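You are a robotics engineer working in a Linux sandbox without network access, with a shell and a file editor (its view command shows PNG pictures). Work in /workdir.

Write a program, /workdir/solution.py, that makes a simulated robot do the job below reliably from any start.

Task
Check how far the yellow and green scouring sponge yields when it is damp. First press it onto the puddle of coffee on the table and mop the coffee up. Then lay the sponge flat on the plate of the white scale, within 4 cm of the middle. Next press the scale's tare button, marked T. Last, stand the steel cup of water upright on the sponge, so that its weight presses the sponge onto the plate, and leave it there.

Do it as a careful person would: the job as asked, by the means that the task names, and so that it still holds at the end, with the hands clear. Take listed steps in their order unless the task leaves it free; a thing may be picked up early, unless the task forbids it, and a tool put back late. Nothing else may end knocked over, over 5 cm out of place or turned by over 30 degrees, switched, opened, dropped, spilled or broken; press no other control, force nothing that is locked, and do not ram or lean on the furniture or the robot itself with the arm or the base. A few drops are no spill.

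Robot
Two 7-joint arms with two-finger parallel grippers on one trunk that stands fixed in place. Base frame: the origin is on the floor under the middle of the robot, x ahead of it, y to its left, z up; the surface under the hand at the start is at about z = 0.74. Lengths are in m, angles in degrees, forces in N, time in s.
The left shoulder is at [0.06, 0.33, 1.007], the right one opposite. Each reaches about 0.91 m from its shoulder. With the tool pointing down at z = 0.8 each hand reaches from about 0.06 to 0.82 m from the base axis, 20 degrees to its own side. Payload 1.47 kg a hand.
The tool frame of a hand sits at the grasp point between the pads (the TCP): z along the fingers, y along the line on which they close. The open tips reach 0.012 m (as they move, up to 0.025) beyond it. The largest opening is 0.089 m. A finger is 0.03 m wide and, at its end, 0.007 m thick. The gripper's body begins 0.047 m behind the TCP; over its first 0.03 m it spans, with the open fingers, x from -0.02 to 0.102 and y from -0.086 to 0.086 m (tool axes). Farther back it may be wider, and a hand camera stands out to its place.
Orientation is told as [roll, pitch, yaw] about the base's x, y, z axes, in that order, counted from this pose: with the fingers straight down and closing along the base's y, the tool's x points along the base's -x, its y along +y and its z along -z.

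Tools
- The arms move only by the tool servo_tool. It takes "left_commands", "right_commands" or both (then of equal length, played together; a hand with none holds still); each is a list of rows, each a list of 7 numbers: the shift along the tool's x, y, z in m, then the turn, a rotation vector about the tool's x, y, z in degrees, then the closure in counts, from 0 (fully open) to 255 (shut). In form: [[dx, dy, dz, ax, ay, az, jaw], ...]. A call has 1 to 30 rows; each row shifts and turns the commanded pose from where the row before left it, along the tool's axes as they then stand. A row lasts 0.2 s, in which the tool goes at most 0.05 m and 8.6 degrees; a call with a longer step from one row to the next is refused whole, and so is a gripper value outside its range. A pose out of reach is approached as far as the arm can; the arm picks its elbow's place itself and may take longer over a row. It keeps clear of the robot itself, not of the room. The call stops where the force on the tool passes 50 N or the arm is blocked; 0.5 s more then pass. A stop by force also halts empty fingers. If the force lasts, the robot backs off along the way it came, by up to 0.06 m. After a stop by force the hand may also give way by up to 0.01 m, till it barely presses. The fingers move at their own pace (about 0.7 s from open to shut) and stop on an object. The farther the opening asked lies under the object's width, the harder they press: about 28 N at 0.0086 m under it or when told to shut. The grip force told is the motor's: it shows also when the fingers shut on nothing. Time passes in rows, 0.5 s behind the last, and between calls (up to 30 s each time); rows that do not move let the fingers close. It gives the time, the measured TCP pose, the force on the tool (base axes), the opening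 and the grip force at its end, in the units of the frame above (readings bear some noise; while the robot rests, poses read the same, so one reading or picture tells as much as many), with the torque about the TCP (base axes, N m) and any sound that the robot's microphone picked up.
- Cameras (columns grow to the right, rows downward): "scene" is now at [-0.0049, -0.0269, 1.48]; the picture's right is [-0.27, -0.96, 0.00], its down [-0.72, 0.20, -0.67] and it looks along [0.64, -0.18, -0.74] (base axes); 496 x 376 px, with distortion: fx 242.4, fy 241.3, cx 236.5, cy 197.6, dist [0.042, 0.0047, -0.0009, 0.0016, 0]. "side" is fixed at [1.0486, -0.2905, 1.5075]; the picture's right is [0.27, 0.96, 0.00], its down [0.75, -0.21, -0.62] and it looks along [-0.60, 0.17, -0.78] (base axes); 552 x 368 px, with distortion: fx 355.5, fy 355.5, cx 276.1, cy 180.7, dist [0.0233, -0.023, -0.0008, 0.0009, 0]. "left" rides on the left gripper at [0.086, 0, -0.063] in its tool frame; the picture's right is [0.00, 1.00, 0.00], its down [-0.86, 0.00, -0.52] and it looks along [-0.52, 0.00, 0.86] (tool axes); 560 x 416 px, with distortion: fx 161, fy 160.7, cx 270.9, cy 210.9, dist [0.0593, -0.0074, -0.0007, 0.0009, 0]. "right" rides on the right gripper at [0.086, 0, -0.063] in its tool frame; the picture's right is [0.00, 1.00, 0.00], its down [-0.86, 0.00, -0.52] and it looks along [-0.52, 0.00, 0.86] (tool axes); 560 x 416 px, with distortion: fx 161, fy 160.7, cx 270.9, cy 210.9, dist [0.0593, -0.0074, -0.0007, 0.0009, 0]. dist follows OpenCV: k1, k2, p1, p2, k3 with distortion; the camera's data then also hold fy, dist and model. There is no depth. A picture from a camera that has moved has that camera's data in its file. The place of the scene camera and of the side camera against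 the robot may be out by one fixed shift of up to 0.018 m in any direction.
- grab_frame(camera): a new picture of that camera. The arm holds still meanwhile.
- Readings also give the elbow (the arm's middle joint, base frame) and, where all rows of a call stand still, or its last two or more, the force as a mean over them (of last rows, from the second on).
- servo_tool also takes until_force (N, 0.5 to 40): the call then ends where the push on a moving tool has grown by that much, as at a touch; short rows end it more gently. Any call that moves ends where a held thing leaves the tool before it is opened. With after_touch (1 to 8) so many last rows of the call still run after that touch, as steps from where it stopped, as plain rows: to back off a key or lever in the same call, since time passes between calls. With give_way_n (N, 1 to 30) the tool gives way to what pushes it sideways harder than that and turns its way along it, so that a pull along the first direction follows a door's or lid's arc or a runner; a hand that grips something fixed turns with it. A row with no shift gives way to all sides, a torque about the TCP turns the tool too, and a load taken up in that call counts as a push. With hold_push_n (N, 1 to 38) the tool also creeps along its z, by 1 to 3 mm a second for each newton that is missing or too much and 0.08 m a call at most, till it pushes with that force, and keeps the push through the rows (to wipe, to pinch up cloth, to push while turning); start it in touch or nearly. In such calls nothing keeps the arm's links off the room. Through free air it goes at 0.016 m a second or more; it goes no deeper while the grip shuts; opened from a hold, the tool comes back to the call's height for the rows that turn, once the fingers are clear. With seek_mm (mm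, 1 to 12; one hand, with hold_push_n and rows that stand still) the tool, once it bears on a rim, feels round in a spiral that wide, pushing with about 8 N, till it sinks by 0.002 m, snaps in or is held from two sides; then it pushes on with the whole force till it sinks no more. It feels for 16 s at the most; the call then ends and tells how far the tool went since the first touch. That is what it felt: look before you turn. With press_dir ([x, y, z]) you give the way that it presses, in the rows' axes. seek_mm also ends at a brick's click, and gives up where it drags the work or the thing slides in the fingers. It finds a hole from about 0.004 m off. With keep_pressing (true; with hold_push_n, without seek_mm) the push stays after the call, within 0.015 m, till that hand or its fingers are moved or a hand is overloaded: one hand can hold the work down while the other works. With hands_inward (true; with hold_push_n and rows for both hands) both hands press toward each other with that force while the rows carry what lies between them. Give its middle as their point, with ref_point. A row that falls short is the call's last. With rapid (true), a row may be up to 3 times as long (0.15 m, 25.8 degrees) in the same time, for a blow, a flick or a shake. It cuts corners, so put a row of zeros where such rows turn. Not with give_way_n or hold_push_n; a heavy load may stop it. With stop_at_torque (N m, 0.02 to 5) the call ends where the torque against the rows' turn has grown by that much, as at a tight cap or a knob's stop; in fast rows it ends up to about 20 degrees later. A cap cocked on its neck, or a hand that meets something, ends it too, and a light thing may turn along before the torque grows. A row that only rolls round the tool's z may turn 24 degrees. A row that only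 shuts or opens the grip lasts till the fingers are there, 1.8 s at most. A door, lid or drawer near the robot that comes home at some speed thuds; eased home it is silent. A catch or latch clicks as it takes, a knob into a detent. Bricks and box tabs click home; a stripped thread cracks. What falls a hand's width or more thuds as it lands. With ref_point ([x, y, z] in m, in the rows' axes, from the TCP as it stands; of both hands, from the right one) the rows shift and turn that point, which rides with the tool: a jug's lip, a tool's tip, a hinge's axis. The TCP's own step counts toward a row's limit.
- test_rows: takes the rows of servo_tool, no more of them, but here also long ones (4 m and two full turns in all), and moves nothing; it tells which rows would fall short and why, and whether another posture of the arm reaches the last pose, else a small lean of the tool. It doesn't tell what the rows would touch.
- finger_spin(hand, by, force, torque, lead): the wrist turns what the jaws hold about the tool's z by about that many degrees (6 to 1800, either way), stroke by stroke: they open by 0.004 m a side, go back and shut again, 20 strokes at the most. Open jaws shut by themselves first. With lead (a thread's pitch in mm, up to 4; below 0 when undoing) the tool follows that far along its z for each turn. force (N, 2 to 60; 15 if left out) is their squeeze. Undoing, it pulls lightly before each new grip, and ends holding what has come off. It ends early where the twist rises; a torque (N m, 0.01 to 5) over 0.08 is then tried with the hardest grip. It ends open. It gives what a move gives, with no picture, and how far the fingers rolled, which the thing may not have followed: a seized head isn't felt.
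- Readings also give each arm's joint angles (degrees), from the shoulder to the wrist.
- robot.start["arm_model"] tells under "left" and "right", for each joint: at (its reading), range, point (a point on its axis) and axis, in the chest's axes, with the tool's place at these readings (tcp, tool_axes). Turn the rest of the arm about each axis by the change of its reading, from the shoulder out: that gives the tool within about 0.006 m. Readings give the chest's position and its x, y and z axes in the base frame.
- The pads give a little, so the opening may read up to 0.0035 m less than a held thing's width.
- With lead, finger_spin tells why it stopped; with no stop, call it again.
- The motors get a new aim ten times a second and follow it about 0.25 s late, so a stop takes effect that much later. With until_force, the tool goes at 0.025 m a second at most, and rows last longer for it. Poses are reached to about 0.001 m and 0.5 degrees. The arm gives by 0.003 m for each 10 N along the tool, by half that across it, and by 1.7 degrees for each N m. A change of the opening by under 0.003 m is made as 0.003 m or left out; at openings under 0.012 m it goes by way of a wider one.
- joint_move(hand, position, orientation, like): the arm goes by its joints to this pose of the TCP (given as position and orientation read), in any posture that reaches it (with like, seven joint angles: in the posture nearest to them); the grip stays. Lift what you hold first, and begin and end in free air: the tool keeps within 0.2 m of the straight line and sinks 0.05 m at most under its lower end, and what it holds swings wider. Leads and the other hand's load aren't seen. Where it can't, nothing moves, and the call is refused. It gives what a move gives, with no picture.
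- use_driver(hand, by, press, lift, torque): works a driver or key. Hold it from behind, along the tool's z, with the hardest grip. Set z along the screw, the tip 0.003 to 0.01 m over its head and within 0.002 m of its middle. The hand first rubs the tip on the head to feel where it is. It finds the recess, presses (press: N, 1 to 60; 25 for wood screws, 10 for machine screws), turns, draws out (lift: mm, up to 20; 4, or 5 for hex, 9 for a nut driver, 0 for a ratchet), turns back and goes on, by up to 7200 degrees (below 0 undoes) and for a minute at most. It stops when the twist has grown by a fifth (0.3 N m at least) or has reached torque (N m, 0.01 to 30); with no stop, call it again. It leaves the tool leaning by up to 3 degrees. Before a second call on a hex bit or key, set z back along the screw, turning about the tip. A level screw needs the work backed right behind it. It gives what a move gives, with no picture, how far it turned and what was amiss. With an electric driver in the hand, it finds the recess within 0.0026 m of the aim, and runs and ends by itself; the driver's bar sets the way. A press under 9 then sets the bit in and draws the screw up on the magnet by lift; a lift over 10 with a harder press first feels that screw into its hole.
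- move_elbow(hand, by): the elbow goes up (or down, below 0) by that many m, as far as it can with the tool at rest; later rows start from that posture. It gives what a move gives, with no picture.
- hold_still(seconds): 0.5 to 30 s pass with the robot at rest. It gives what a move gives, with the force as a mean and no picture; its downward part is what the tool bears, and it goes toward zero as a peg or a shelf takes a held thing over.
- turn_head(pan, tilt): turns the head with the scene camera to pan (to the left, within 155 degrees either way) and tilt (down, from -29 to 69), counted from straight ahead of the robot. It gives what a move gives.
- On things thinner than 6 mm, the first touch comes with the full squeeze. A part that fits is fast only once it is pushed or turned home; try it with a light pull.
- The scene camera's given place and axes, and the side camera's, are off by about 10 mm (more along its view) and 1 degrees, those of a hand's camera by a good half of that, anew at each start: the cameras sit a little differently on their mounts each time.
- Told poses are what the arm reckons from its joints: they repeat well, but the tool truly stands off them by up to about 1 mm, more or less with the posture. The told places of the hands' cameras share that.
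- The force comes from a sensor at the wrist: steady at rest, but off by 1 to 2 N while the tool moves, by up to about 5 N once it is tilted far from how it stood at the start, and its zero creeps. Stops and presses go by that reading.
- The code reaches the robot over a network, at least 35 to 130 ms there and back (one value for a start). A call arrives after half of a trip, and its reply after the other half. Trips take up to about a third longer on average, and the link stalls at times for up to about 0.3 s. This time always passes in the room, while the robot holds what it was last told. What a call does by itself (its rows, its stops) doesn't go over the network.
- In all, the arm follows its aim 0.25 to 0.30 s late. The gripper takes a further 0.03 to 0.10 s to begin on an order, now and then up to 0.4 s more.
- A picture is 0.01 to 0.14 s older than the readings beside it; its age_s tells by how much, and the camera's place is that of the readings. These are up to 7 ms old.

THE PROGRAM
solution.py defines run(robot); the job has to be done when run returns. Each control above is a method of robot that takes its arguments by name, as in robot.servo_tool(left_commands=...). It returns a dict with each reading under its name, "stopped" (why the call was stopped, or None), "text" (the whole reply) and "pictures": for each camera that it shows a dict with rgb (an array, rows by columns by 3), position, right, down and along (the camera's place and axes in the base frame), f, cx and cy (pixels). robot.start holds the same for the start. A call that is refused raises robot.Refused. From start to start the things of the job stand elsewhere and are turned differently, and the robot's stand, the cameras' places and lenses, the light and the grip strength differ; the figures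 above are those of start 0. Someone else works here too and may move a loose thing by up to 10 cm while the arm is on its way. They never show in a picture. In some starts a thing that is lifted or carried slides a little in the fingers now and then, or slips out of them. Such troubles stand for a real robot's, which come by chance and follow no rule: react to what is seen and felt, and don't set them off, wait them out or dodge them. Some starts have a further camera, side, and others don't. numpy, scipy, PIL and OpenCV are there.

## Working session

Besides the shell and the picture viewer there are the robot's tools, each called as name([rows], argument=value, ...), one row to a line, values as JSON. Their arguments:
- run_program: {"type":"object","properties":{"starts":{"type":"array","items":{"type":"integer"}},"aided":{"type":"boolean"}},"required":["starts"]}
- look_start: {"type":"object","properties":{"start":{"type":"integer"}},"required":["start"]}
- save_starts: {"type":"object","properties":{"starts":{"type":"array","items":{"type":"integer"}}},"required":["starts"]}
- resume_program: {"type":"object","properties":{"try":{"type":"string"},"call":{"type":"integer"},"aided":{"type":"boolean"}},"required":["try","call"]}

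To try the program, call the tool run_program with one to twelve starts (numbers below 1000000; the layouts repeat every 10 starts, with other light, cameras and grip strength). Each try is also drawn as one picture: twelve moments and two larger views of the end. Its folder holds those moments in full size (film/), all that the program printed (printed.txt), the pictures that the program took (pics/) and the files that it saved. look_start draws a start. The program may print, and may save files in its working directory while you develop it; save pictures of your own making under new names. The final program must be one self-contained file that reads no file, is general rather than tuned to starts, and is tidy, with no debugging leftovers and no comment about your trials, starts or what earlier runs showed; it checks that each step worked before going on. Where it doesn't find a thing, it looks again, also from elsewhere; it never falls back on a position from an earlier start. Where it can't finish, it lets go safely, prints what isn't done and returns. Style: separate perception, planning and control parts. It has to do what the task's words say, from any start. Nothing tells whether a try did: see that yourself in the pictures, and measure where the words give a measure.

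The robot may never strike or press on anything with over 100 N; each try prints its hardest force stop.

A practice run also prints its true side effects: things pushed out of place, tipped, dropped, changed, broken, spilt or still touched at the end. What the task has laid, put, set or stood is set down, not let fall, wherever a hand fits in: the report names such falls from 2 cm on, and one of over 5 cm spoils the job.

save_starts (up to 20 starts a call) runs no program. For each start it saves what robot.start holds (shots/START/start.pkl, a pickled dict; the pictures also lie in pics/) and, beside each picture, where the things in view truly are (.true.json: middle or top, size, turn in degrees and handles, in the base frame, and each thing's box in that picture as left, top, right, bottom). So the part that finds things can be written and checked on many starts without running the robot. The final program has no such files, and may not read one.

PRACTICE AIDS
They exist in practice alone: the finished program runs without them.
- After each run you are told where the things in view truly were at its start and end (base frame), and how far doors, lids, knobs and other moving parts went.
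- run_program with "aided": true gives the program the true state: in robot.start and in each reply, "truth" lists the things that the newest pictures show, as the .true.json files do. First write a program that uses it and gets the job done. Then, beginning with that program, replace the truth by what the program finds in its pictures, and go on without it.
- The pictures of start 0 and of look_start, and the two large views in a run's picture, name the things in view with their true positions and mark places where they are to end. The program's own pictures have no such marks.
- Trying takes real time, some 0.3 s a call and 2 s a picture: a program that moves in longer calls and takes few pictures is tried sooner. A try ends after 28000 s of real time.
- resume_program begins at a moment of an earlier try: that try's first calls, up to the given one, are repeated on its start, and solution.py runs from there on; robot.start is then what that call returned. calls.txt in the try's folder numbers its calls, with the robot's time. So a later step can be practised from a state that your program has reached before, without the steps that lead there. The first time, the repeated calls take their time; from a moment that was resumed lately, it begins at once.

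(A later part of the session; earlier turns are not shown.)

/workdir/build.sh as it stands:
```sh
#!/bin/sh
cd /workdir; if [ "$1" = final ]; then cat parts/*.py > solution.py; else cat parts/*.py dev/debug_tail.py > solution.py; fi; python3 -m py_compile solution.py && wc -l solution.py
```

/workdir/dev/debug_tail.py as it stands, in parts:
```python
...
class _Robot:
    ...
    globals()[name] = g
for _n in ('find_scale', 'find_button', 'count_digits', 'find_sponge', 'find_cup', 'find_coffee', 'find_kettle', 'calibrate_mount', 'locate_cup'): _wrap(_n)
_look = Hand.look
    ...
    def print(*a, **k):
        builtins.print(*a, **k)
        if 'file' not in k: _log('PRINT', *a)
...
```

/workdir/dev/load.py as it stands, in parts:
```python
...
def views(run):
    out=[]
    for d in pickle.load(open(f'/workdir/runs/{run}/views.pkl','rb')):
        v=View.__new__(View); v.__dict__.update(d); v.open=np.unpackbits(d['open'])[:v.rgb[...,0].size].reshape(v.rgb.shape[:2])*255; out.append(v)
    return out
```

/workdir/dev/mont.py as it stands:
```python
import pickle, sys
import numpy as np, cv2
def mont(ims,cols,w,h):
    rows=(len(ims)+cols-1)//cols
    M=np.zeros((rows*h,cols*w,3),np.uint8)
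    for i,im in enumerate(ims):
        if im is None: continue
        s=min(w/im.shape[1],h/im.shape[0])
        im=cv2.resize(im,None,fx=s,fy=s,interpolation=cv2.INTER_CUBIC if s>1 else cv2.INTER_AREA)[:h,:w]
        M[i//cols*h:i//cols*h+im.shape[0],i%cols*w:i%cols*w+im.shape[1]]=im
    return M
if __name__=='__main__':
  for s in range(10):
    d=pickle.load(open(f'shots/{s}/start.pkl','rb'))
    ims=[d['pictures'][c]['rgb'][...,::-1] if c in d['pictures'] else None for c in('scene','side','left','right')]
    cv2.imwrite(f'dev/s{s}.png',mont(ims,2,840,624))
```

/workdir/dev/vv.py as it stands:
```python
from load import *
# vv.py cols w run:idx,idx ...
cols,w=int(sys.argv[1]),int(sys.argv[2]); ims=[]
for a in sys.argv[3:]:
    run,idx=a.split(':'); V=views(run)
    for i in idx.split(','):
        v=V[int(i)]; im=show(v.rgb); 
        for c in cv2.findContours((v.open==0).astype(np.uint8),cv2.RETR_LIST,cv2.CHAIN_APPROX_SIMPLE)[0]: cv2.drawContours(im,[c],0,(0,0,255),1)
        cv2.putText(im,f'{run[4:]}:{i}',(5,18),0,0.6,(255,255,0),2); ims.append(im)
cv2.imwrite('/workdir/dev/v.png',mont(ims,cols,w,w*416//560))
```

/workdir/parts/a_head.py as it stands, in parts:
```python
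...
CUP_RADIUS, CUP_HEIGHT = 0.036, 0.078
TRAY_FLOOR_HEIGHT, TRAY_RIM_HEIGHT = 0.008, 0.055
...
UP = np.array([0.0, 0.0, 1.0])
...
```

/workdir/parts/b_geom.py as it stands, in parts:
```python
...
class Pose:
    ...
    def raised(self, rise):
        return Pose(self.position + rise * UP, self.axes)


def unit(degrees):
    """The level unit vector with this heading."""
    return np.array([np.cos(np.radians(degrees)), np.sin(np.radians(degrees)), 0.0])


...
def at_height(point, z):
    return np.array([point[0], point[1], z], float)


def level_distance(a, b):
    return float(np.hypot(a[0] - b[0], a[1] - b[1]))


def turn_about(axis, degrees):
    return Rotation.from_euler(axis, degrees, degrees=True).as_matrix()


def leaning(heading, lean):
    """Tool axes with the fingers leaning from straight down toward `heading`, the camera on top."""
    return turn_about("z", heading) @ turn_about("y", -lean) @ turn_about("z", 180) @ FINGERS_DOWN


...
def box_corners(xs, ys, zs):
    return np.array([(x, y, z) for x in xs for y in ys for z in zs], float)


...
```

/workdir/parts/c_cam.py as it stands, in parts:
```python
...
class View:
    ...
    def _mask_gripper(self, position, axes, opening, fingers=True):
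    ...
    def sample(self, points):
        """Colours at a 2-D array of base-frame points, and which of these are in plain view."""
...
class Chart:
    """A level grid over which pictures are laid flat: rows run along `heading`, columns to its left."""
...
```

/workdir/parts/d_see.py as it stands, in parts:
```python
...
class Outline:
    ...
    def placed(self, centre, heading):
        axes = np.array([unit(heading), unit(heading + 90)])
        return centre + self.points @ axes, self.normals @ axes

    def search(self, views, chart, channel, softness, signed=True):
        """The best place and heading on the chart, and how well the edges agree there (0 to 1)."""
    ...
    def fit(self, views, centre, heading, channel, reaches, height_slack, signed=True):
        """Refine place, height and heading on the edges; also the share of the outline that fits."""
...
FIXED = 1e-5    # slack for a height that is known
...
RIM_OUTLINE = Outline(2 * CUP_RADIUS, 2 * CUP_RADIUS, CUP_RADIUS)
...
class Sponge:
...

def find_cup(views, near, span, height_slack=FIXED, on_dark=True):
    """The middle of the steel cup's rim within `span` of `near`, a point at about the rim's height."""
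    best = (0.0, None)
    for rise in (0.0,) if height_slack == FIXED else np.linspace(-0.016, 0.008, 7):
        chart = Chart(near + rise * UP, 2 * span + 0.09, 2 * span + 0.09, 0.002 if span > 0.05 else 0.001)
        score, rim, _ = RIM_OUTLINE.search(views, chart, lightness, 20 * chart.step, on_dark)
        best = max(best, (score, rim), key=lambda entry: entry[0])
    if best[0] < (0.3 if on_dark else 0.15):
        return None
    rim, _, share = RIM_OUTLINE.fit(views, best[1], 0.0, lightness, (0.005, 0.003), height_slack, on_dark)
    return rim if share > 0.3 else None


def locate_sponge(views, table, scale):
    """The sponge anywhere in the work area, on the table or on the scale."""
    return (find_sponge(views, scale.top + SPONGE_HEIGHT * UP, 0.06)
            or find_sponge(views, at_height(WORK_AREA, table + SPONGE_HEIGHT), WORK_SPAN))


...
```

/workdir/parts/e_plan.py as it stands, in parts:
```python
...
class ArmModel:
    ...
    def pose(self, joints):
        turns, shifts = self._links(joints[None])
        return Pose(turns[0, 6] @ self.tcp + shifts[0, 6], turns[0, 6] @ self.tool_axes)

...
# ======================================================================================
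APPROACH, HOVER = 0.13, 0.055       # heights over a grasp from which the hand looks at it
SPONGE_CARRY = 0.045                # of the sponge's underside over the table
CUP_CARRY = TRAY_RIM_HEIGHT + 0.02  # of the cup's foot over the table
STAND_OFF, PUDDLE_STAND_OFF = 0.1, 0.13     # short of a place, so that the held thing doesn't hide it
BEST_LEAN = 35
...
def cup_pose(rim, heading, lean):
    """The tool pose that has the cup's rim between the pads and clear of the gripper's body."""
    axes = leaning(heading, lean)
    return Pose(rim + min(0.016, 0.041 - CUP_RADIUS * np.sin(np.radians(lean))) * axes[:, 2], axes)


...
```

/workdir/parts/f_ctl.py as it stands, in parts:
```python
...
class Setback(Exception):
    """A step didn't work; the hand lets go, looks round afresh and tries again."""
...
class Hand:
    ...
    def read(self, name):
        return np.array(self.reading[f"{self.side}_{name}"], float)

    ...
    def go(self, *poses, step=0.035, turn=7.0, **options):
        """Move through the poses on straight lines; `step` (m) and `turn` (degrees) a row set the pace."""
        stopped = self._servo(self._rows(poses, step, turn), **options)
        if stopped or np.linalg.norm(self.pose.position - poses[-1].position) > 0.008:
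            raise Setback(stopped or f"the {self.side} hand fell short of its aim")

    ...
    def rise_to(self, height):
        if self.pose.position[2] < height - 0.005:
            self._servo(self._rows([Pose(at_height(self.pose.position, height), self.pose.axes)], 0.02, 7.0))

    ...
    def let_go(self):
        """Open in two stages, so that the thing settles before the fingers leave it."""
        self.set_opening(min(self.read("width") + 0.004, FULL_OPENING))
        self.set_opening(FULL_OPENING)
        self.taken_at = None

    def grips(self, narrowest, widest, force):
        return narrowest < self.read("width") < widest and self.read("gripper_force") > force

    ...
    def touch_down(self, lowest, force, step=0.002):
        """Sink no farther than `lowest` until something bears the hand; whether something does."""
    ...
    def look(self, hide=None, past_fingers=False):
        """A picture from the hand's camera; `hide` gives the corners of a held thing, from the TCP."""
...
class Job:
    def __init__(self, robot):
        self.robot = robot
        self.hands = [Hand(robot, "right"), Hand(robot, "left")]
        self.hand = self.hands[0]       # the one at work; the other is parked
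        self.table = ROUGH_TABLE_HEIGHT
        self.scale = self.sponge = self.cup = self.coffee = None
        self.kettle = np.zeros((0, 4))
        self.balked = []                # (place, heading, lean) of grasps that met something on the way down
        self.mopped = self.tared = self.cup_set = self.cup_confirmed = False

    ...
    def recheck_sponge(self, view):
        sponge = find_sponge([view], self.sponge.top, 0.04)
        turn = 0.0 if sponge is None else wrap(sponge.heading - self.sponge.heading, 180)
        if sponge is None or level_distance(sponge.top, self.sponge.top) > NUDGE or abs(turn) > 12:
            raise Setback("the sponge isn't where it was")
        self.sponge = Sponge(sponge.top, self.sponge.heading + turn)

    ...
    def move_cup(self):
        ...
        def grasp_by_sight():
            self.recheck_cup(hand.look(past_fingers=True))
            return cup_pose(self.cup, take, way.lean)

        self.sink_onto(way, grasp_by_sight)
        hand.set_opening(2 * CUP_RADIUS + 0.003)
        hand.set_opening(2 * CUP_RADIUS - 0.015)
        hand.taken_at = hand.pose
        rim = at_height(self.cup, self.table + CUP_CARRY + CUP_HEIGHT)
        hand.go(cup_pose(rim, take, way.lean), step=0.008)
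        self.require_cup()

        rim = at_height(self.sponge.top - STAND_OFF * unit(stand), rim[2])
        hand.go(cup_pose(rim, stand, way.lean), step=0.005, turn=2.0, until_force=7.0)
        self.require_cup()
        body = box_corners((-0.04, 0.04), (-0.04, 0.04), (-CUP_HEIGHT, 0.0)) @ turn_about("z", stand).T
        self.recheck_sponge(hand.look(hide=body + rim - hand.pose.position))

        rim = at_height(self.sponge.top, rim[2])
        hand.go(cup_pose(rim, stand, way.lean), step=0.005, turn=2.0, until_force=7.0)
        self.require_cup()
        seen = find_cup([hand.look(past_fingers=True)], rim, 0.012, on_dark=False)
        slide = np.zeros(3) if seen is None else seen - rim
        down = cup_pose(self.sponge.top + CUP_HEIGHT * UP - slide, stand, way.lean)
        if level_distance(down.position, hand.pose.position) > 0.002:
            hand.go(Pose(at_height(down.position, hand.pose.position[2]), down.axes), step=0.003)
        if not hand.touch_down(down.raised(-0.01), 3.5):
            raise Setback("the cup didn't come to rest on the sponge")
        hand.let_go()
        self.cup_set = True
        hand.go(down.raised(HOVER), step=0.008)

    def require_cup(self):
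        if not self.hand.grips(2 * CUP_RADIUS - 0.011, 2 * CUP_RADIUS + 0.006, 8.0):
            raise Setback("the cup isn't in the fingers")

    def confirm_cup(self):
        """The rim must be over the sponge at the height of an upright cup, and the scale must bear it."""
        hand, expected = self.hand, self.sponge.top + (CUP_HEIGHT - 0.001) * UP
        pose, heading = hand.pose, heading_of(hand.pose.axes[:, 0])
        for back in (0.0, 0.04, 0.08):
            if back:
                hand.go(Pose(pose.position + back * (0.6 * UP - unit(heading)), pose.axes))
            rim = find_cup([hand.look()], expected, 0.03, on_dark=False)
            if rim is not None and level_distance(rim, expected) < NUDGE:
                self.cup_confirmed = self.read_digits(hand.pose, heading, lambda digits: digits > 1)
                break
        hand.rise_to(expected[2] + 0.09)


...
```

run_program(starts=[1,5,7], aided=true)

```text
start 1: the program ran to its end; ended at 140 s after 82 calls; force stops 0; side effects: none; picture: runs/009_start1/film.png
truly, at the start (base frame, m): sponge middle [0.6, -0.117, 0.756]; packing scale pan top [0.798, -0.09, 0.758], turned -90.0 degrees; packing scale tare button middle [0.694, -0.145, 0.759], slid to -0.0 (shut 0.0, open 0.002); steel cup middle [0.8, -0.3, 0.787], turned -90.0 degrees; white kettle lid middle [0.603, -0.371, 0.963], turned to -0.0 degrees (shut 0.0, open 82.0); white kettle switch middle [0.588, -0.262, 0.786], turned to 0.0 degrees (shut 0.0, open 14.0); white kettle middle [0.577, -0.361, 0.862], turned 160.0 degrees; kettle base middle [0.607, -0.371, 0.759], turned 160.0 degrees; wicker tray middle [0.67, -0.365, 0.767], turned -90.0 degrees
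truly, at the end (base frame, m): sponge middle [0.797, -0.092, 0.774]; packing scale pan top [0.798, -0.09, 0.758], turned -90.0 degrees; packing scale tare button middle [0.694, -0.145, 0.759], slid to -0.0 (shut 0.0, open 0.002); steel cup middle [0.792, -0.092, 0.829], turned -58.0 degrees; white kettle lid middle [0.603, -0.371, 0.963], turned to -0.0 degrees (shut 0.0, open 82.0); white kettle switch middle [0.588, -0.262, 0.786], turned to 0.0 degrees (shut 0.0, open 14.0); white kettle middle [0.577, -0.361, 0.862], turned 160.0 degrees
truly, parts that move: packing scale tare button slides from 0 (shut) to 2 (open) mm: -0 at the start, -0 to 1.5 on the way, -0 at the end; white kettle lid turns from 0 (shut) to 82 (open) degrees: -0 at the start, -0 to -0 on the way, -0 at the end; white kettle switch turns from 0 (shut) to 14 (open) degrees: 0 at the start, 0 to 0 on the way, 0 at the end
All done.

start 5: the program ran to its end; ended at 143 s after 83 calls; force stops 0; side effects: none; picture: runs/009_start5/film.png
truly, at the start (base frame, m): sponge middle [0.538, -0.182, 0.756]; packing scale pan top [0.798, -0.14, 0.758], turned -90.0 degrees; packing scale tare button middle [0.694, -0.195, 0.759], slid to -0.0 (shut 0.0, open 0.002); steel cup middle [0.8, -0.35, 0.787], turned -90.0 degrees; white kettle lid middle [0.603, -0.421, 0.963], turned to -0.0 degrees (shut 0.0, open 82.0); white kettle middle [0.577, -0.411, 0.862], turned 160.0 degrees; white kettle switch middle [0.588, -0.312, 0.786], turned to 0.0 degrees (shut 0.0, open 14.0); kettle base middle [0.607, -0.421, 0.759], turned 160.0 degrees; kettle base cord middle [0.698, -0.549, 0.824]; kettle base plug middle [0.75, -0.588, 0.93], turned 180.0 degrees; wicker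 tray middle [0.67, -0.415, 0.767], turned -90.0 degrees; polishing pad middle [0.79, 0.03, 0.757], turned -90.0 degrees
truly, at the end (base frame, m): sponge middle [0.798, -0.14, 0.774]; packing scale pan top [0.798, -0.14, 0.758], turned -90.0 degrees; packing scale tare button middle [0.694, -0.195, 0.759], slid to -0.0 (shut 0.0, open 0.002); steel cup middle [0.794, -0.136, 0.829], turned -45.0 degrees; white kettle lid middle [0.603, -0.421, 0.963], turned to -0.0 degrees (shut 0.0, open 82.0); white kettle switch middle [0.588, -0.312, 0.786], turned to 0.0 degrees (shut 0.0, open 14.0)
truly, parts that move: packing scale tare button slides from 0 (shut) to 2 (open) mm: -0 at the start, -0 to 1.4 on the way, -0 at the end; white kettle lid turns from 0 (shut) to 82 (open) degrees: -0 at the start, -0 to -0 on the way, -0 at the end; white kettle switch turns from 0 (shut) to 14 (open) degrees: 0 at the start, 0 to 0 on the way, 0 at the end
All done.

start 7: the program ran to its end; ended at 145 s after 84 calls; force stops 0; side effects: none; picture: runs/009_start7/film.png
truly, at the start (base frame, m): sponge middle [0.748, 0.098, 0.756]; packing scale pan top [0.848, -0.09, 0.758], turned -90.0 degrees; packing scale tare button middle [0.744, -0.145, 0.759], slid to -0.0 (shut 0.0, open 0.002); steel cup middle [0.85, -0.3, 0.787], turned -90.0 degrees; white kettle lid middle [0.653, -0.371, 0.963], turned to -0.0 degrees (shut 0.0, open 82.0); white kettle middle [0.627, -0.361, 0.862], turned 160.0 degrees; white kettle switch middle [0.638, -0.262, 0.786], turned to 0.0 degrees (shut 0.0, open 14.0); kettle base middle [0.657, -0.371, 0.759], turned 160.0 degrees
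truly, at the end (base frame, m): sponge middle [0.847, -0.091, 0.774]; packing scale pan top [0.848, -0.09, 0.758], turned -90.0 degrees; packing scale tare button middle [0.744, -0.145, 0.759], slid to -0.0 (shut 0.0, open 0.002); steel cup middle [0.838, -0.108, 0.828], turned -64.0 degrees; white kettle lid middle [0.653, -0.371, 0.963], turned to -0.0 degrees (shut 0.0, open 82.0); white kettle switch middle [0.638, -0.262, 0.786], turned to 0.0 degrees (shut 0.0, open 14.0)
truly, parts that move: packing scale tare button slides from 0 (shut) to 2 (open) mm: -0 at the start, -0 to 1.5 on the way, -0 at the end; white kettle lid turns from 0 (shut) to 82 (open) degrees: -0 at the start, -0 to -0 on the way, -0 at the end; white kettle switch turns from 0 (shut) to 14 (open) degrees: 0 at the start, 0 to 0 on the way, 0 at the end
Not done: standing the cup on the sponge.
```

```bash
cd /workdir; for s in 1 5 7; do sed -e 's/ q \[.*\]//' runs/009_start$s/log.txt | cut -c1-170 | tail -n 26 | grep -v "hold_\|set_opening"; echo; done; cd dev; python3 vv.py 4 440 009_start7:17,18,19,20,21,22 009_start1:18,19 009_start5:18,19,20,21
```

```text
63 look 16 sink_onto/grasp_by_sight/look sponge=[0.797, -0.092, 0.774] steel cup=[0.8, -0.3, 0.787]
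     find_cup -> [0.7979, -0.3007, 0.826]
66 servo work/move_cup/go r t 108.1 p [0.8041, -0.3079, 0.8796] o [-0.2, 35.0, 135.0] F [0.1, -0.7, -1.2] w 0.073 g 27.7 
67 servo work/move_cup/go r t 114.7 p [0.7484, -0.1696, 0.8805] o [0.0, 35.0, 154.5] F [0.1, -0.9, -1.3] w 0.073 g 27.3 
68 servo work/move_cup/go r t 119.6 p [0.7089, -0.0731, 0.8807] o [-0.2, 35.0, 167.9] F [0.4, -0.7, -1.5] w 0.073 g 27.8 
69 look 17 work/move_cup/look sponge=[0.797, -0.092, 0.774] steel cup=[0.701, -0.071, 0.856]
     find_sponge -> [0.7906, -0.0939, 0.79] 1.4
70 servo work/move_cup/go r t 124.5 p [0.8, -0.0961, 0.8786] o [0.3, 35.0, 168.1] F [0.0, -0.7, -1.1] w 0.073 g 27.4 
71 look 18 work/move_cup/look sponge=[0.797, -0.092, 0.774] steel cup=[0.792, -0.094, 0.854]
     find_cup -> [0.79, -0.0958, 0.893]
72 servo work/move_cup/go r t 125.5 p [0.8005, -0.0942, 0.8789] o [-0.3, 35.1, 167.7] F [0.3, -1.3, -1.1] w 0.073 g 27.9 
74 servo work/move_cup/touch_down r t 130.6 p [0.8001, -0.0935, 0.8529] o [0.2, 35.0, 168.0] F [0.5, -0.2, 0.9] w 0.0733 g 27.2 stopped in row 17 (right hand): the force 
78 servo work/move_cup/go r t 136.2 p [0.7998, -0.0933, 0.9098] o [0.1, 35.1, 168.0] F [0.2, -0.9, 0.3] w 0.0889 g 0.1 
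79 look 19 work/confirm_cup/look sponge=[0.797, -0.092, 0.774] steel cup=[0.792, -0.092, 0.829]
     find_cup -> [0.7896, -0.0942, 0.867]
80 look 20 confirm_cup/read_digits/look sponge=[0.797, -0.092, 0.774] steel cup=[0.792, -0.092, 0.829]
     count_digits -> 3
81 servo work/confirm_cup/rise_to r t 137.7 p [0.8002, -0.0941, 0.9559] o [0.2, 35.0, 168.0] F [0.2, -1.1, 0.3] w 0.0889 g 0.0 
82 joint run/stand_clear/swing r t 139.7 p [0.4882, -0.0403, 1.1179] o [0.1, 29.1, -146.2] F [0.6, -0.3, 0.1] w 0.0889 g 0.1 
PRINT All done.

64 servo move_cup/sink_onto/go r t 107.2 p [0.8024, -0.3569, 0.8122] o [0.1, 35.1, 120.2] F [-0.2, -0.1, -0.7] w 0.0887 g 0.1 
65 look 17 sink_onto/grasp_by_sight/look sponge=[0.798, -0.14, 0.774] steel cup=[0.8, -0.35, 0.787]
     find_cup -> [0.7984, -0.3489, 0.826]
68 servo work/move_cup/go r t 111.7 p [0.803, -0.3564, 0.879] o [0.1, 35.1, 120.2] F [-0.3, -0.2, -2.3] w 0.0727 g 26.4 
69 servo work/move_cup/go r t 118.3 p [0.7481, -0.22, 0.88] o [0.0, 35.1, 145.2] F [-1.2, -0.4, -2.1] w 0.0727 g 26.7 
70 servo work/move_cup/go r t 123.5 p [0.706, -0.1153, 0.8805] o [0.0, 35.0, 164.5] F [-1.7, -1.1, -2.1] w 0.0727 g 26.3 
71 look 18 work/move_cup/look sponge=[0.798, -0.14, 0.774] steel cup=[0.699, -0.113, 0.856]
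     find_sponge -> [0.7922, -0.1372, 0.79] -4.7
72 servo work/move_cup/go r t 128.3 p [0.8009, -0.1388, 0.8803] o [-0.1, 35.0, 164.4] F [-1.6, -0.8, -2.4] w 0.0727 g 26.4 
73 look 19 work/move_cup/look sponge=[0.798, -0.14, 0.774] steel cup=[0.794, -0.137, 0.856]
     find_cup -> [0.7916, -0.1369, 0.893]
75 servo work/move_cup/touch_down r t 133.5 p [0.8009, -0.1393, 0.8532] o [0.0, 35.0, 164.5] F [-1.8, -1.0, 0.2] w 0.0727 g 26.5 stopped in row 17 (right hand): the force
79 servo work/move_cup/go r t 139.1 p [0.8022, -0.1398, 0.9101] o [0.3, 35.0, 164.7] F [-1.7, -1.3, 0.0] w 0.0887 g 0.1 
80 look 20 work/confirm_cup/look sponge=[0.798, -0.14, 0.774] steel cup=[0.794, -0.136, 0.829]
     find_cup -> [0.791, -0.1359, 0.867]
81 look 21 confirm_cup/read_digits/look sponge=[0.798, -0.14, 0.774] steel cup=[0.794, -0.136, 0.829]
     count_digits -> 3
82 servo work/confirm_cup/rise_to r t 140.6 p [0.802, -0.1402, 0.9566] o [0.3, 35.0, 164.7] F [-1.7, -1.1, -0.3] w 0.0887 g 0.0 
83 joint run/stand_clear/swing r t 142.5 p [0.4886, -0.0403, 1.1173] o [0.2, 29.2, -145.8] F [-1.6, -1.3, 0.0] w 0.0887 g 0.1 
PRINT All done.

66 servo work/move_cup/go r t 112.7 p [0.8578, -0.3071, 0.8811] o [0.1, 42.6, 134.9] F [-0.4, -2.7, -0.5] w 0.0715 g 28.1 
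67 servo work/move_cup/go r t 119.3 p [0.8005, -0.1689, 0.8805] o [0.5, 43.4, 154.0] F [-0.3, -2.2, 0.2] w 0.0715 g 27.9 
68 servo work/move_cup/go r t 124.2 p [0.7604, -0.0719, 0.8793] o [0.4, 43.5, 167.4] F [-0.4, -1.6, 0.6] w 0.0715 g 27.4 
69 look 17 work/move_cup/look sponge=[0.847, -0.091, 0.774] steel cup=[0.751, -0.071, 0.835]
     find_sponge -> [0.8439, -0.0893, 0.79] -4.3
70 servo work/move_cup/go r t 129.2 p [0.8549, -0.0915, 0.8822] o [-0.2, 42.8, 166.9] F [-0.7, -2.1, 0.5] w 0.0715 g 27.5 
71 look 18 work/move_cup/look sponge=[0.847, -0.091, 0.774] steel cup=[0.845, -0.09, 0.837]
     find_cup -> [0.8501, -0.0764, 0.893]
72 servo work/move_cup/go r t 131.6 p [0.8491, -0.1057, 0.8822] o [0.2, 42.8, 166.7] F [-0.5, -1.8, 0.6] w 0.0715 g 27.7 
74 servo work/move_cup/touch_down r t 134.9 p [0.848, -0.1045, 0.8749] o [0.1, 42.8, 166.7] F [-0.2, -1.9, 2.5] w 0.0715 g 27.9 stopped in row 7 (right hand): the force o
78 servo work/move_cup/go r t 139.9 p [0.8477, -0.1047, 0.9106] o [0.0, 42.9, 166.8] F [-0.6, -2.1, 2.2] w 0.0889 g 0.0 
79 look 19 work/confirm_cup/look sponge=[0.847, -0.091, 0.774] steel cup=[0.838, -0.108, 0.828]
     find_cup -> [0.8373, -0.1085, 0.867]
80 servo work/confirm_cup/go r t 141.2 p [0.8088, -0.0964, 0.9344] o [-0.1, 43.2, 166.8] F [-0.1, -1.7, 2.2] w 0.0889 g 0.0 
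81 look 20 work/confirm_cup/look sponge=[0.847, -0.091, 0.774] steel cup=[0.838, -0.108, 0.828]
     find_cup -> [0.8372, -0.1078, 0.867]
82 servo work/confirm_cup/go r t 142.7 p [0.7702, -0.0864, 0.959] o [0.0, 43.1, 166.7] F [-0.8, -1.7, 2.5] w 0.0889 g 0.0 
83 look 21 work/confirm_cup/look sponge=[0.847, -0.091, 0.774] steel cup=[0.838, -0.108, 0.828]
     find_cup -> [0.8354, -0.1079, 0.867]
84 joint run/stand_clear/swing r t 145.0 p [0.4885, -0.0412, 1.1172] o [0.0, 29.0, -146.0] F [-0.7, -0.2, 1.3] w 0.0889 g 0.0 
PRINT Not done: standing the cup on the sponge.
Traceback (most recent call last):
  File "/workdir/dev/vv.py", line 7, in <module>
    v=V[int(i)]; im=show(v.rgb);
      ~^^^^^^^^
IndexError: list index out of range
```

View /workdir/dev/v.png

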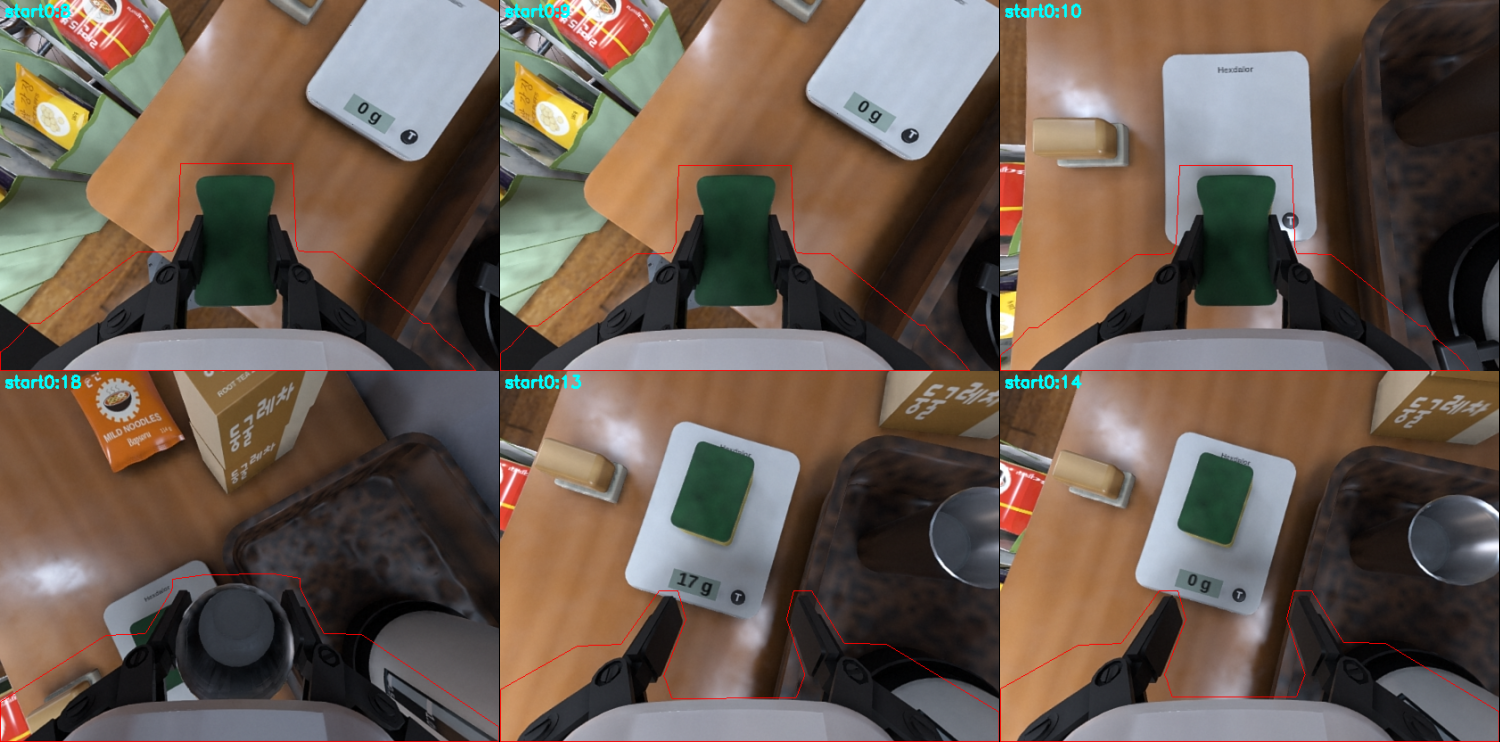

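```bash
cd /workdir; sed -e 's/ q \[.*\]//' runs/009_start7/log.txt | cut -c1-170 | sed -n '/way (43/,+14p'; grep -n -i "slid\|slip" runs/009_start7/*.txt | head; cd dev; python3 vv.py 3 560 009_start7:16,17,18,19 009_start1:17,18
```

```text
     way (43, [-45, -13], [16.0, 56.0, -15.0, 51.0, -29.0, 51.0, 69.0])
58 joint begin/swing/swing r t 102.7 p [0.8558, -0.3072, 0.944] o [-0.3, 43.0, 134.6] F [-0.2, -2.5, 1.6] w 0.0889 g 0.1 
59 look 14 sink_onto/grasp_by_sight/look sponge=[0.847, -0.091, 0.774] steel cup=[0.85, -0.3, 0.787]
     find_cup -> [0.8498, -0.2987, 0.826]
60 servo move_cup/sink_onto/go r t 104.4 p [0.8582, -0.3067, 0.8703] o [0.6, 43.1, 135.7] F [-0.4, -2.0, 2.1] w 0.0889 g 0.0 
61 look 15 sink_onto/grasp_by_sight/look sponge=[0.847, -0.091, 0.774] steel cup=[0.85, -0.3, 0.787]
     find_cup -> [0.8496, -0.2989, 0.826]
62 servo move_cup/sink_onto/go r t 107.8 p [0.8566, -0.306, 0.8134] o [-0.4, 43.1, 134.6] F [0.2, -2.3, 1.2] w 0.0889 g 0.0 
63 look 16 sink_onto/grasp_by_sight/look sponge=[0.847, -0.091, 0.774] steel cup=[0.85, -0.3, 0.787]
     find_cup -> [0.85, -0.2996, 0.826]
64 servo work/move_cup/set_opening r t 109.1 p [0.8563, -0.3063, 0.8127] o [-0.4, 43.0, 134.6] F [-0.1, -2.4, 1.3] w 0.0749 g 0.0 
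65 servo work/move_cup/set_opening r t 110.2 p [0.8565, -0.306, 0.8127] o [-0.6, 43.0, 134.4] F [0.2, -1.9, 1.3] w 0.0733 g 27.2 
66 servo work/move_cup/go r t 112.7 p [0.8578, -0.3071, 0.8811] o [0.1, 42.6, 134.9] F [-0.4, -2.7, -0.5] w 0.0715 g 28.1 
67 servo work/move_cup/go r t 119.3 p [0.8005, -0.1689, 0.8805] o [0.5, 43.4, 154.0] F [-0.3, -2.2, 0.2] w 0.0715 g 27.9 
68 servo work/move_cup/go r t 124.2 p [0.7604, -0.0719, 0.8793] o [0.4, 43.5, 167.4] F [-0.4, -1.6, 0.6] w 0.0715 g 27.4 
```

View /workdir/dev/v.png

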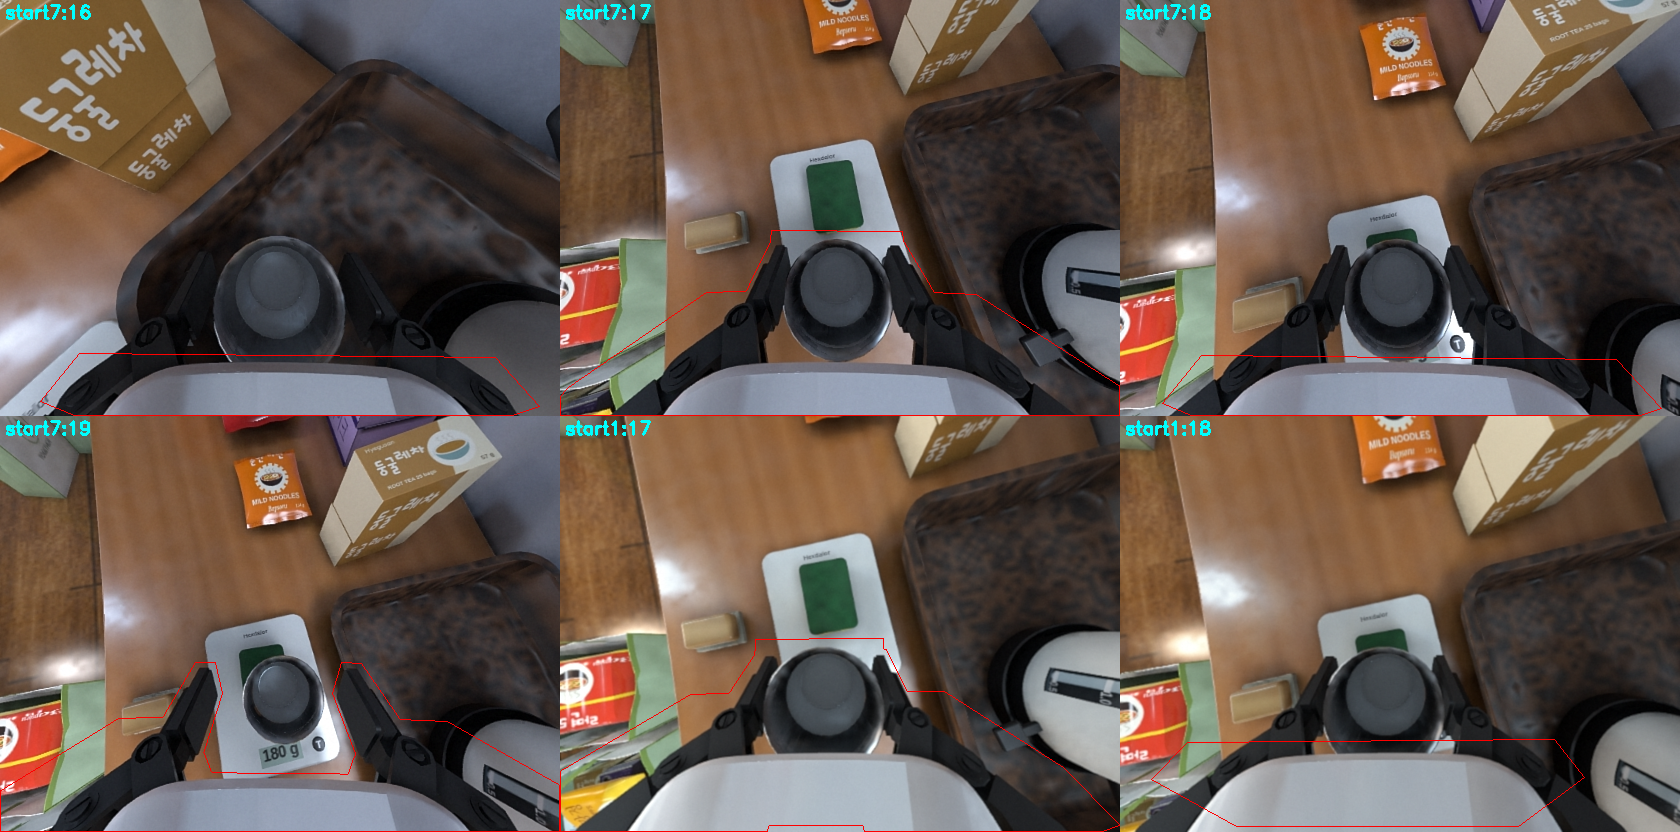

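```bash
cd /workdir/dev; cat > t8.py <<'E'
from load import *
def prof(v,rim):
    out=[]
    for drop in np.arange(-0.006,0.04,0.002):
        s,c,_=RIM_OUTLINE.search([v],Chart(rim-drop*UP,0.1,0.1,0.0007),lightness,0.014,False); out.append((s,c))
    return out
for run,i,tc in [('009_start7',17,[0.751,-0.071,0.835]),('009_start7',18,[0.845,-0.09,0.837]),('009_start1',17,[0.701,-0.071,0.856]),('009_start1',18,[0.792,-0.094,0.854]),('009_start5',18,[0.699,-0.113,0.856]),('009_start5',19,[0.794,-0.137,0.856]),('008_start0',18,[0.801,-0.196,0.854])]:
    v=views(run)[i]; v.hand=(*v.hand[:3],False); v.open[:]=255; v._mask_gripper(*v.hand)
    t=time.time(); o=prof(v,at_height(tc,0.893)); tc=np.array(tc)+0.039*UP
    print(run,i,' '.join('%2d'%(s*100) for s,c in o),((max(o,key=lambda e:e[0])[1]-tc)*1000).round(1),round(time.time()-t,2))
E
python3 t8.py
```

```text
009_start7 17 52 56 52 56 54 51 49 49 49 50 51 59 66 64 70 68 71 74 70 70 71 71 73 [-4.9  4.9 -9. ] 0.2
009_start7 18 54 61 60 56 51 50 51 54 55 58 62 67 71 70 76 75 75 72 70 69 74 75 74 [-1.4  2.8 -5. ] 0.19
009_start1 17 67 78 77 80 78 82 80 78 72 70 71 71 69 66 67 69 69 68 69 67 65 66 69 [-2.8  0.  -6. ] 0.2
009_start1 18 55 57 69 71 70 76 76 76 71 68 66 70 71 71 69 66 64 65 64 64 65 64 67 [-3.5  0.7 -4. ] 0.18
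009_start5 18 58 73 75 77 78 78 73 70 66 66 65 62 62 62 62 56 55 57 59 63 65 72 72 [-2.8  2.1 -4. ] 0.2
009_start5 19 53 65 68 67 68 69 67 66 64 64 63 63 64 60 59 55 53 57 60 61 60 65 67 [-4.2  2.8 -6. ] 0.19
008_start0 18 45 47 62 69 69 64 64 59 58 58 60 60 58 57 54 54 51 50 56 57 51 50 56 [ 0.7 -0.7  0. ] 0.17
```

```bash
cd /workdir/dev; cat > t8.py <<'E'
from load import *
def held_rim(view,rim,soft):
    angles=np.linspace(0,360,90,endpoint=False); radial=np.array([unit(a) for a in angles]); best=[]
    for drop in np.arange(-0.004,0.04,0.002):
        ch=Chart(rim-drop*UP,0.1,0.1,0.0007)
        def channel(c): return np.log(c+25).mean(-1)
        s,c,_=RIM_OUTLINE.search([view],ch,channel,soft,False); best.append((s,c))
    return best
for soft in (0.04,0.1):
  for run,i,tc in [('009_start7',17,[0.751,-0.071,0.835]),('009_start7',18,[0.845,-0.09,0.837]),('009_start1',17,[0.701,-0.071,0.856]),('009_start1',18,[0.792,-0.094,0.854]),('009_start5',18,[0.699,-0.113,0.856]),('009_start5',19,[0.794,-0.137,0.856]),('008_start0',18,[0.801,-0.196,0.854])]:
    v=views(run)[i]; v.hand=(*v.hand[:3],False); v.open[:]=255; v._mask_gripper(*v.hand)
    t=time.time(); o=held_rim(v,at_height(tc,0.893),soft); tc=np.array(tc)+0.039*UP
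    print(run,i,' '.join('%2d'%(s*100) for s,c in o),((max(o,key=lambda e:e[0])[1]-tc)*1000).round(1),round(time.time()-t,2))
E
python3 t8.py
```

```text
009_start7 17 37 37 39 37 34 32 35 33 36 36 36 42 49 49 49 48 49 49 48 46 46 48 [ 0.   1.4 -3. ] 0.21
009_start7 18 43 42 37 35 33 36 36 39 41 42 49 51 51 55 53 54 52 48 45 51 53 51 [-1.4  2.8 -5. ] 0.2
009_start1 17 60 58 59 58 62 61 57 50 49 49 48 46 46 47 49 48 45 47 46 45 44 47 [-2.8  0.  -6. ] 0.2
009_start1 18 41 49 53 52 55 56 55 51 48 45 46 46 46 44 42 43 42 39 42 43 44 47 [-3.5  1.4 -6. ] 0.2
009_start5 18 52 59 57 58 57 52 49 45 43 43 40 39 39 39 36 36 38 40 42 45 49 50 [-2.8  0.   0. ] 0.21
009_start5 19 43 51 51 48 51 47 45 42 40 39 39 38 34 35 33 32 35 37 38 39 44 45 [-2.1  0.   0. ] 0.18
008_start0 18 32 47 54 50 46 46 41 39 38 37 37 36 36 33 34 32 31 33 33 34 35 38 [ 0.7 -0.7  0. ] 0.2
009_start7 17 22 22 23 22 19 19 20 19 21 22 21 23 28 27 26 27 27 28 26 25 23 25 [ 0.   1.4 -1. ] 0.19
009_start7 18 26 25 21 20 19 21 21 23 24 23 29 29 29 32 31 31 30 27 24 27 29 28 [-1.4  2.8 -5. ] 0.2
009_start1 17 38 36 36 36 38 38 35 30 29 29 28 26 27 28 29 27 25 26 26 26 25 26 [-2.8 -2.1  2. ] 0.19
009_start1 18 24 29 32 31 33 34 33 30 28 26 26 24 24 23 23 24 23 21 22 24 25 26 [-3.5  1.4 -6. ] 0.2
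009_start5 18 33 39 36 36 34 31 29 27 26 25 23 23 22 22 20 21 22 23 24 26 28 29 [-2.1  0.   0. ] 0.19
009_start5 19 25 32 30 28 30 28 25 23 22 21 19 18 18 18 17 17 19 20 22 22 24 25 [-2.1  0.   0. ] 0.19
008_start0 18 20 29 36 30 27 26 23 23 21 20 19 18 18 17 18 18 18 18 19 20 21 23 [ 0.7 -0.7  0. ] 0.18
```

```bash
cd /workdir; python3 - <<'E'
s=open('parts/d_see.py').read()
s=s.replace('def locate_sponge(','''def measure_slide(view, rim):
    """How far the held cup has slid down in the fingers from `rim`, by the outermost ring of sharp edges."""
    drops, shifts = np.arange(-0.004, 0.04, 0.002), np.arange(-0.004, 0.0041, 0.001)
    centres = rim + box_corners(shifts, shifts, -drops)
    ring, normals = RIM_OUTLINE.placed(np.zeros(3), 0.0)
    (inner, seen), (outer, _) = (view.sample(centres[:, None] + ring + side * normals) for side in (-0.0007, 0.0007))
    steps = np.abs(np.log(inner + 25) - np.log(outer + 25)).mean(-1)
    sharpness = ((steps / (steps + 0.1) * seen).sum(1) / np.maximum(seen.sum(1), 1)).reshape(-1, len(drops)).max(0)
    return float(drops[np.argmax(sharpness > 0.92 * sharpness.max())])


def locate_sponge(''')
i=s.index('def find_cup'); j=s.index('def measure_slide')
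s=s[:i]+'''def find_cup(views, near, span, on_dark=True):
    """The middle of the steel cup's rim within `span` of `near`, a point at the rim's height."""
    chart = Chart(near, 2 * span + 0.09, 2 * span + 0.09, 0.002 if span > 0.05 else 0.001)
    score, rim, _ = RIM_OUTLINE.search(views, chart, lightness, 20 * chart.step, on_dark)
    if score < 0.4:
        return None
    rim, _, share = RIM_OUTLINE.fit(views, rim, 0.0, lightness, (0.005, 0.003), FIXED, on_dark)
    return rim if share > 0.3 else None


'''+s[j:]
open('parts/d_see.py','w').write(s)

s=open('parts/e_plan.py').read()
s=s.replace('''    """The tool pose that has the cup's rim between the pads and clear of the gripper's body."""
    axes = leaning(heading, lean)
    return Pose(rim + min(0.016, 0.041 - CUP_RADIUS * np.sin(np.radians(lean))) * axes[:, 2], axes)''','''    """The tool pose that has the cup as deep between the pads as the gripper's body lets it."""
    axes = leaning(heading, lean)
    return Pose(rim + axes @ [-0.01, 0.0, min(0.02, 0.04 - CUP_RADIUS * np.sin(np.radians(lean)))], axes)''')
s=s.replace("CUP_CARRY = TRAY_RIM_HEIGHT + 0.02 ","CUP_CARRY = TRAY_RIM_HEIGHT + 0.03 ").replace("APPROACH, HOVER = 0.13, 0.055 ","APPROACH, HOVER = 0.13, 0.06  ").replace("STAND_OFF, PUDDLE_STAND_OFF = 0.1, 0.13 ","STAND_OFF, PUDDLE_STAND_OFF = 0.11, 0.13")
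open('parts/e_plan.py','w').write(s)

s=open('parts/f_ctl.py').read()
i=s.index('        rim = at_height(self.cup, self.table + CUP_CARRY'); j=s.index('    def confirm_cup')
s=s[:i]+'''        rim = at_height(self.cup, self.table + CUP_CARRY + CUP_HEIGHT)
        hand.go(cup_pose(rim, take, way.lean), step=0.008)
        slide = self.check_cup(rim)
        if slide > 0.008 and self.regrips < 2:
            self.regrips += 1
            raise Setback("the cup slid in the fingers and is taken afresh")

        rim = at_height(self.sponge.top - STAND_OFF * unit(stand), rim[2])
        self.carry_cup(cup_pose(rim, stand, way.lean), slide)
        body = box_corners((-0.04, 0.04), (-0.04, 0.04), (-CUP_HEIGHT - slide, 0.0)) @ turn_about("z", stand).T
        seat = self.sponge.top
        self.recheck_sponge(hand.look(hide=body + at_height(rim, 0.02) - at_height(hand.pose.position, 0.0)))
        if level_distance(self.sponge.top, seat) > 0.007:
            seat = self.sponge.top
        self.sponge = Sponge(seat, self.sponge.heading)

        slide = self.check_cup(rim + (hand.pose.position - cup_pose(rim, stand, way.lean).position))
        self.carry_cup(cup_pose(at_height(seat, rim[2]), stand, way.lean), slide)
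        down = cup_pose(seat + CUP_HEIGHT * UP, stand, way.lean)
        if not hand.touch_down(down.raised(-0.008), 3.5):
            raise Setback("the cup didn't come to rest on the sponge")
        hand.let_go()
        self.cup_set = True
        hand.go(down.raised(HOVER), step=0.008)

    def carry_cup(self, pose, slide):
        """Carry the cup gently to this pose, higher by what it has slid."""
        hand = self.hand
        hand.rise_to(pose.position[2] + slide - 0.003)
        hand.go(Pose(at_height(pose.position, max(pose.position[2], hand.pose.position[2])), pose.axes),
                step=0.005, turn=2.0, until_force=6.0)
        self.require_cup()

    def check_cup(self, rim):
        """How far the cup has slid down from `rim`."""
        self.require_cup()
        return max(measure_slide(self.hand.look(past_fingers=True), rim), 0.0)

    def require_cup(self):
        if not self.hand.grips(2 * CUP_RADIUS - 0.011, 2 * CUP_RADIUS + 0.006, 8.0):
            raise Setback("the cup isn't in the fingers")

'''+s[j:]
s=s.replace("        self.mopped = self.tared =","        self.regrips = 0\n        self.mopped = self.tared =")
open('parts/f_ctl.py','w').write(s)
E
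sed -i "s/'locate_cup'): _wrap/'locate_cup', 'measure_slide'): _wrap/" dev/debug_tail.py
cd dev; cat > t8.py <<'E'
from load import *
for run,i,tc in [('009_start7',17,[0.751,-0.071,0.835]),('009_start7',18,[0.845,-0.09,0.837]),('009_start1',17,[0.701,-0.071,0.856]),('009_start1',18,[0.792,-0.094,0.854]),('009_start5',18,[0.699,-0.113,0.856]),('009_start5',19,[0.794,-0.137,0.856]),('008_start0',18,[0.801,-0.196,0.854])]:
    v=views(run)[i]; v.hand=(*v.hand[:3],False); v.open[:]=255; v._mask_gripper(*v.hand)
    print(run,i,measure_slide(v,at_height(tc,0.893)),round(0.893-tc[2]-0.039,3))
E
python3 t8.py; cd ..; ./build.sh
```

```text
009_start7 17 0.018 0.019
009_start7 18 0.016 0.017
009_start1 17 -0.004 -0.002
009_start1 18 -0.002 0.0
009_start5 18 -0.002 -0.002
009_start5 19 -0.002 -0.002
008_start0 18 0.0 0.0
1338 solution.py
```

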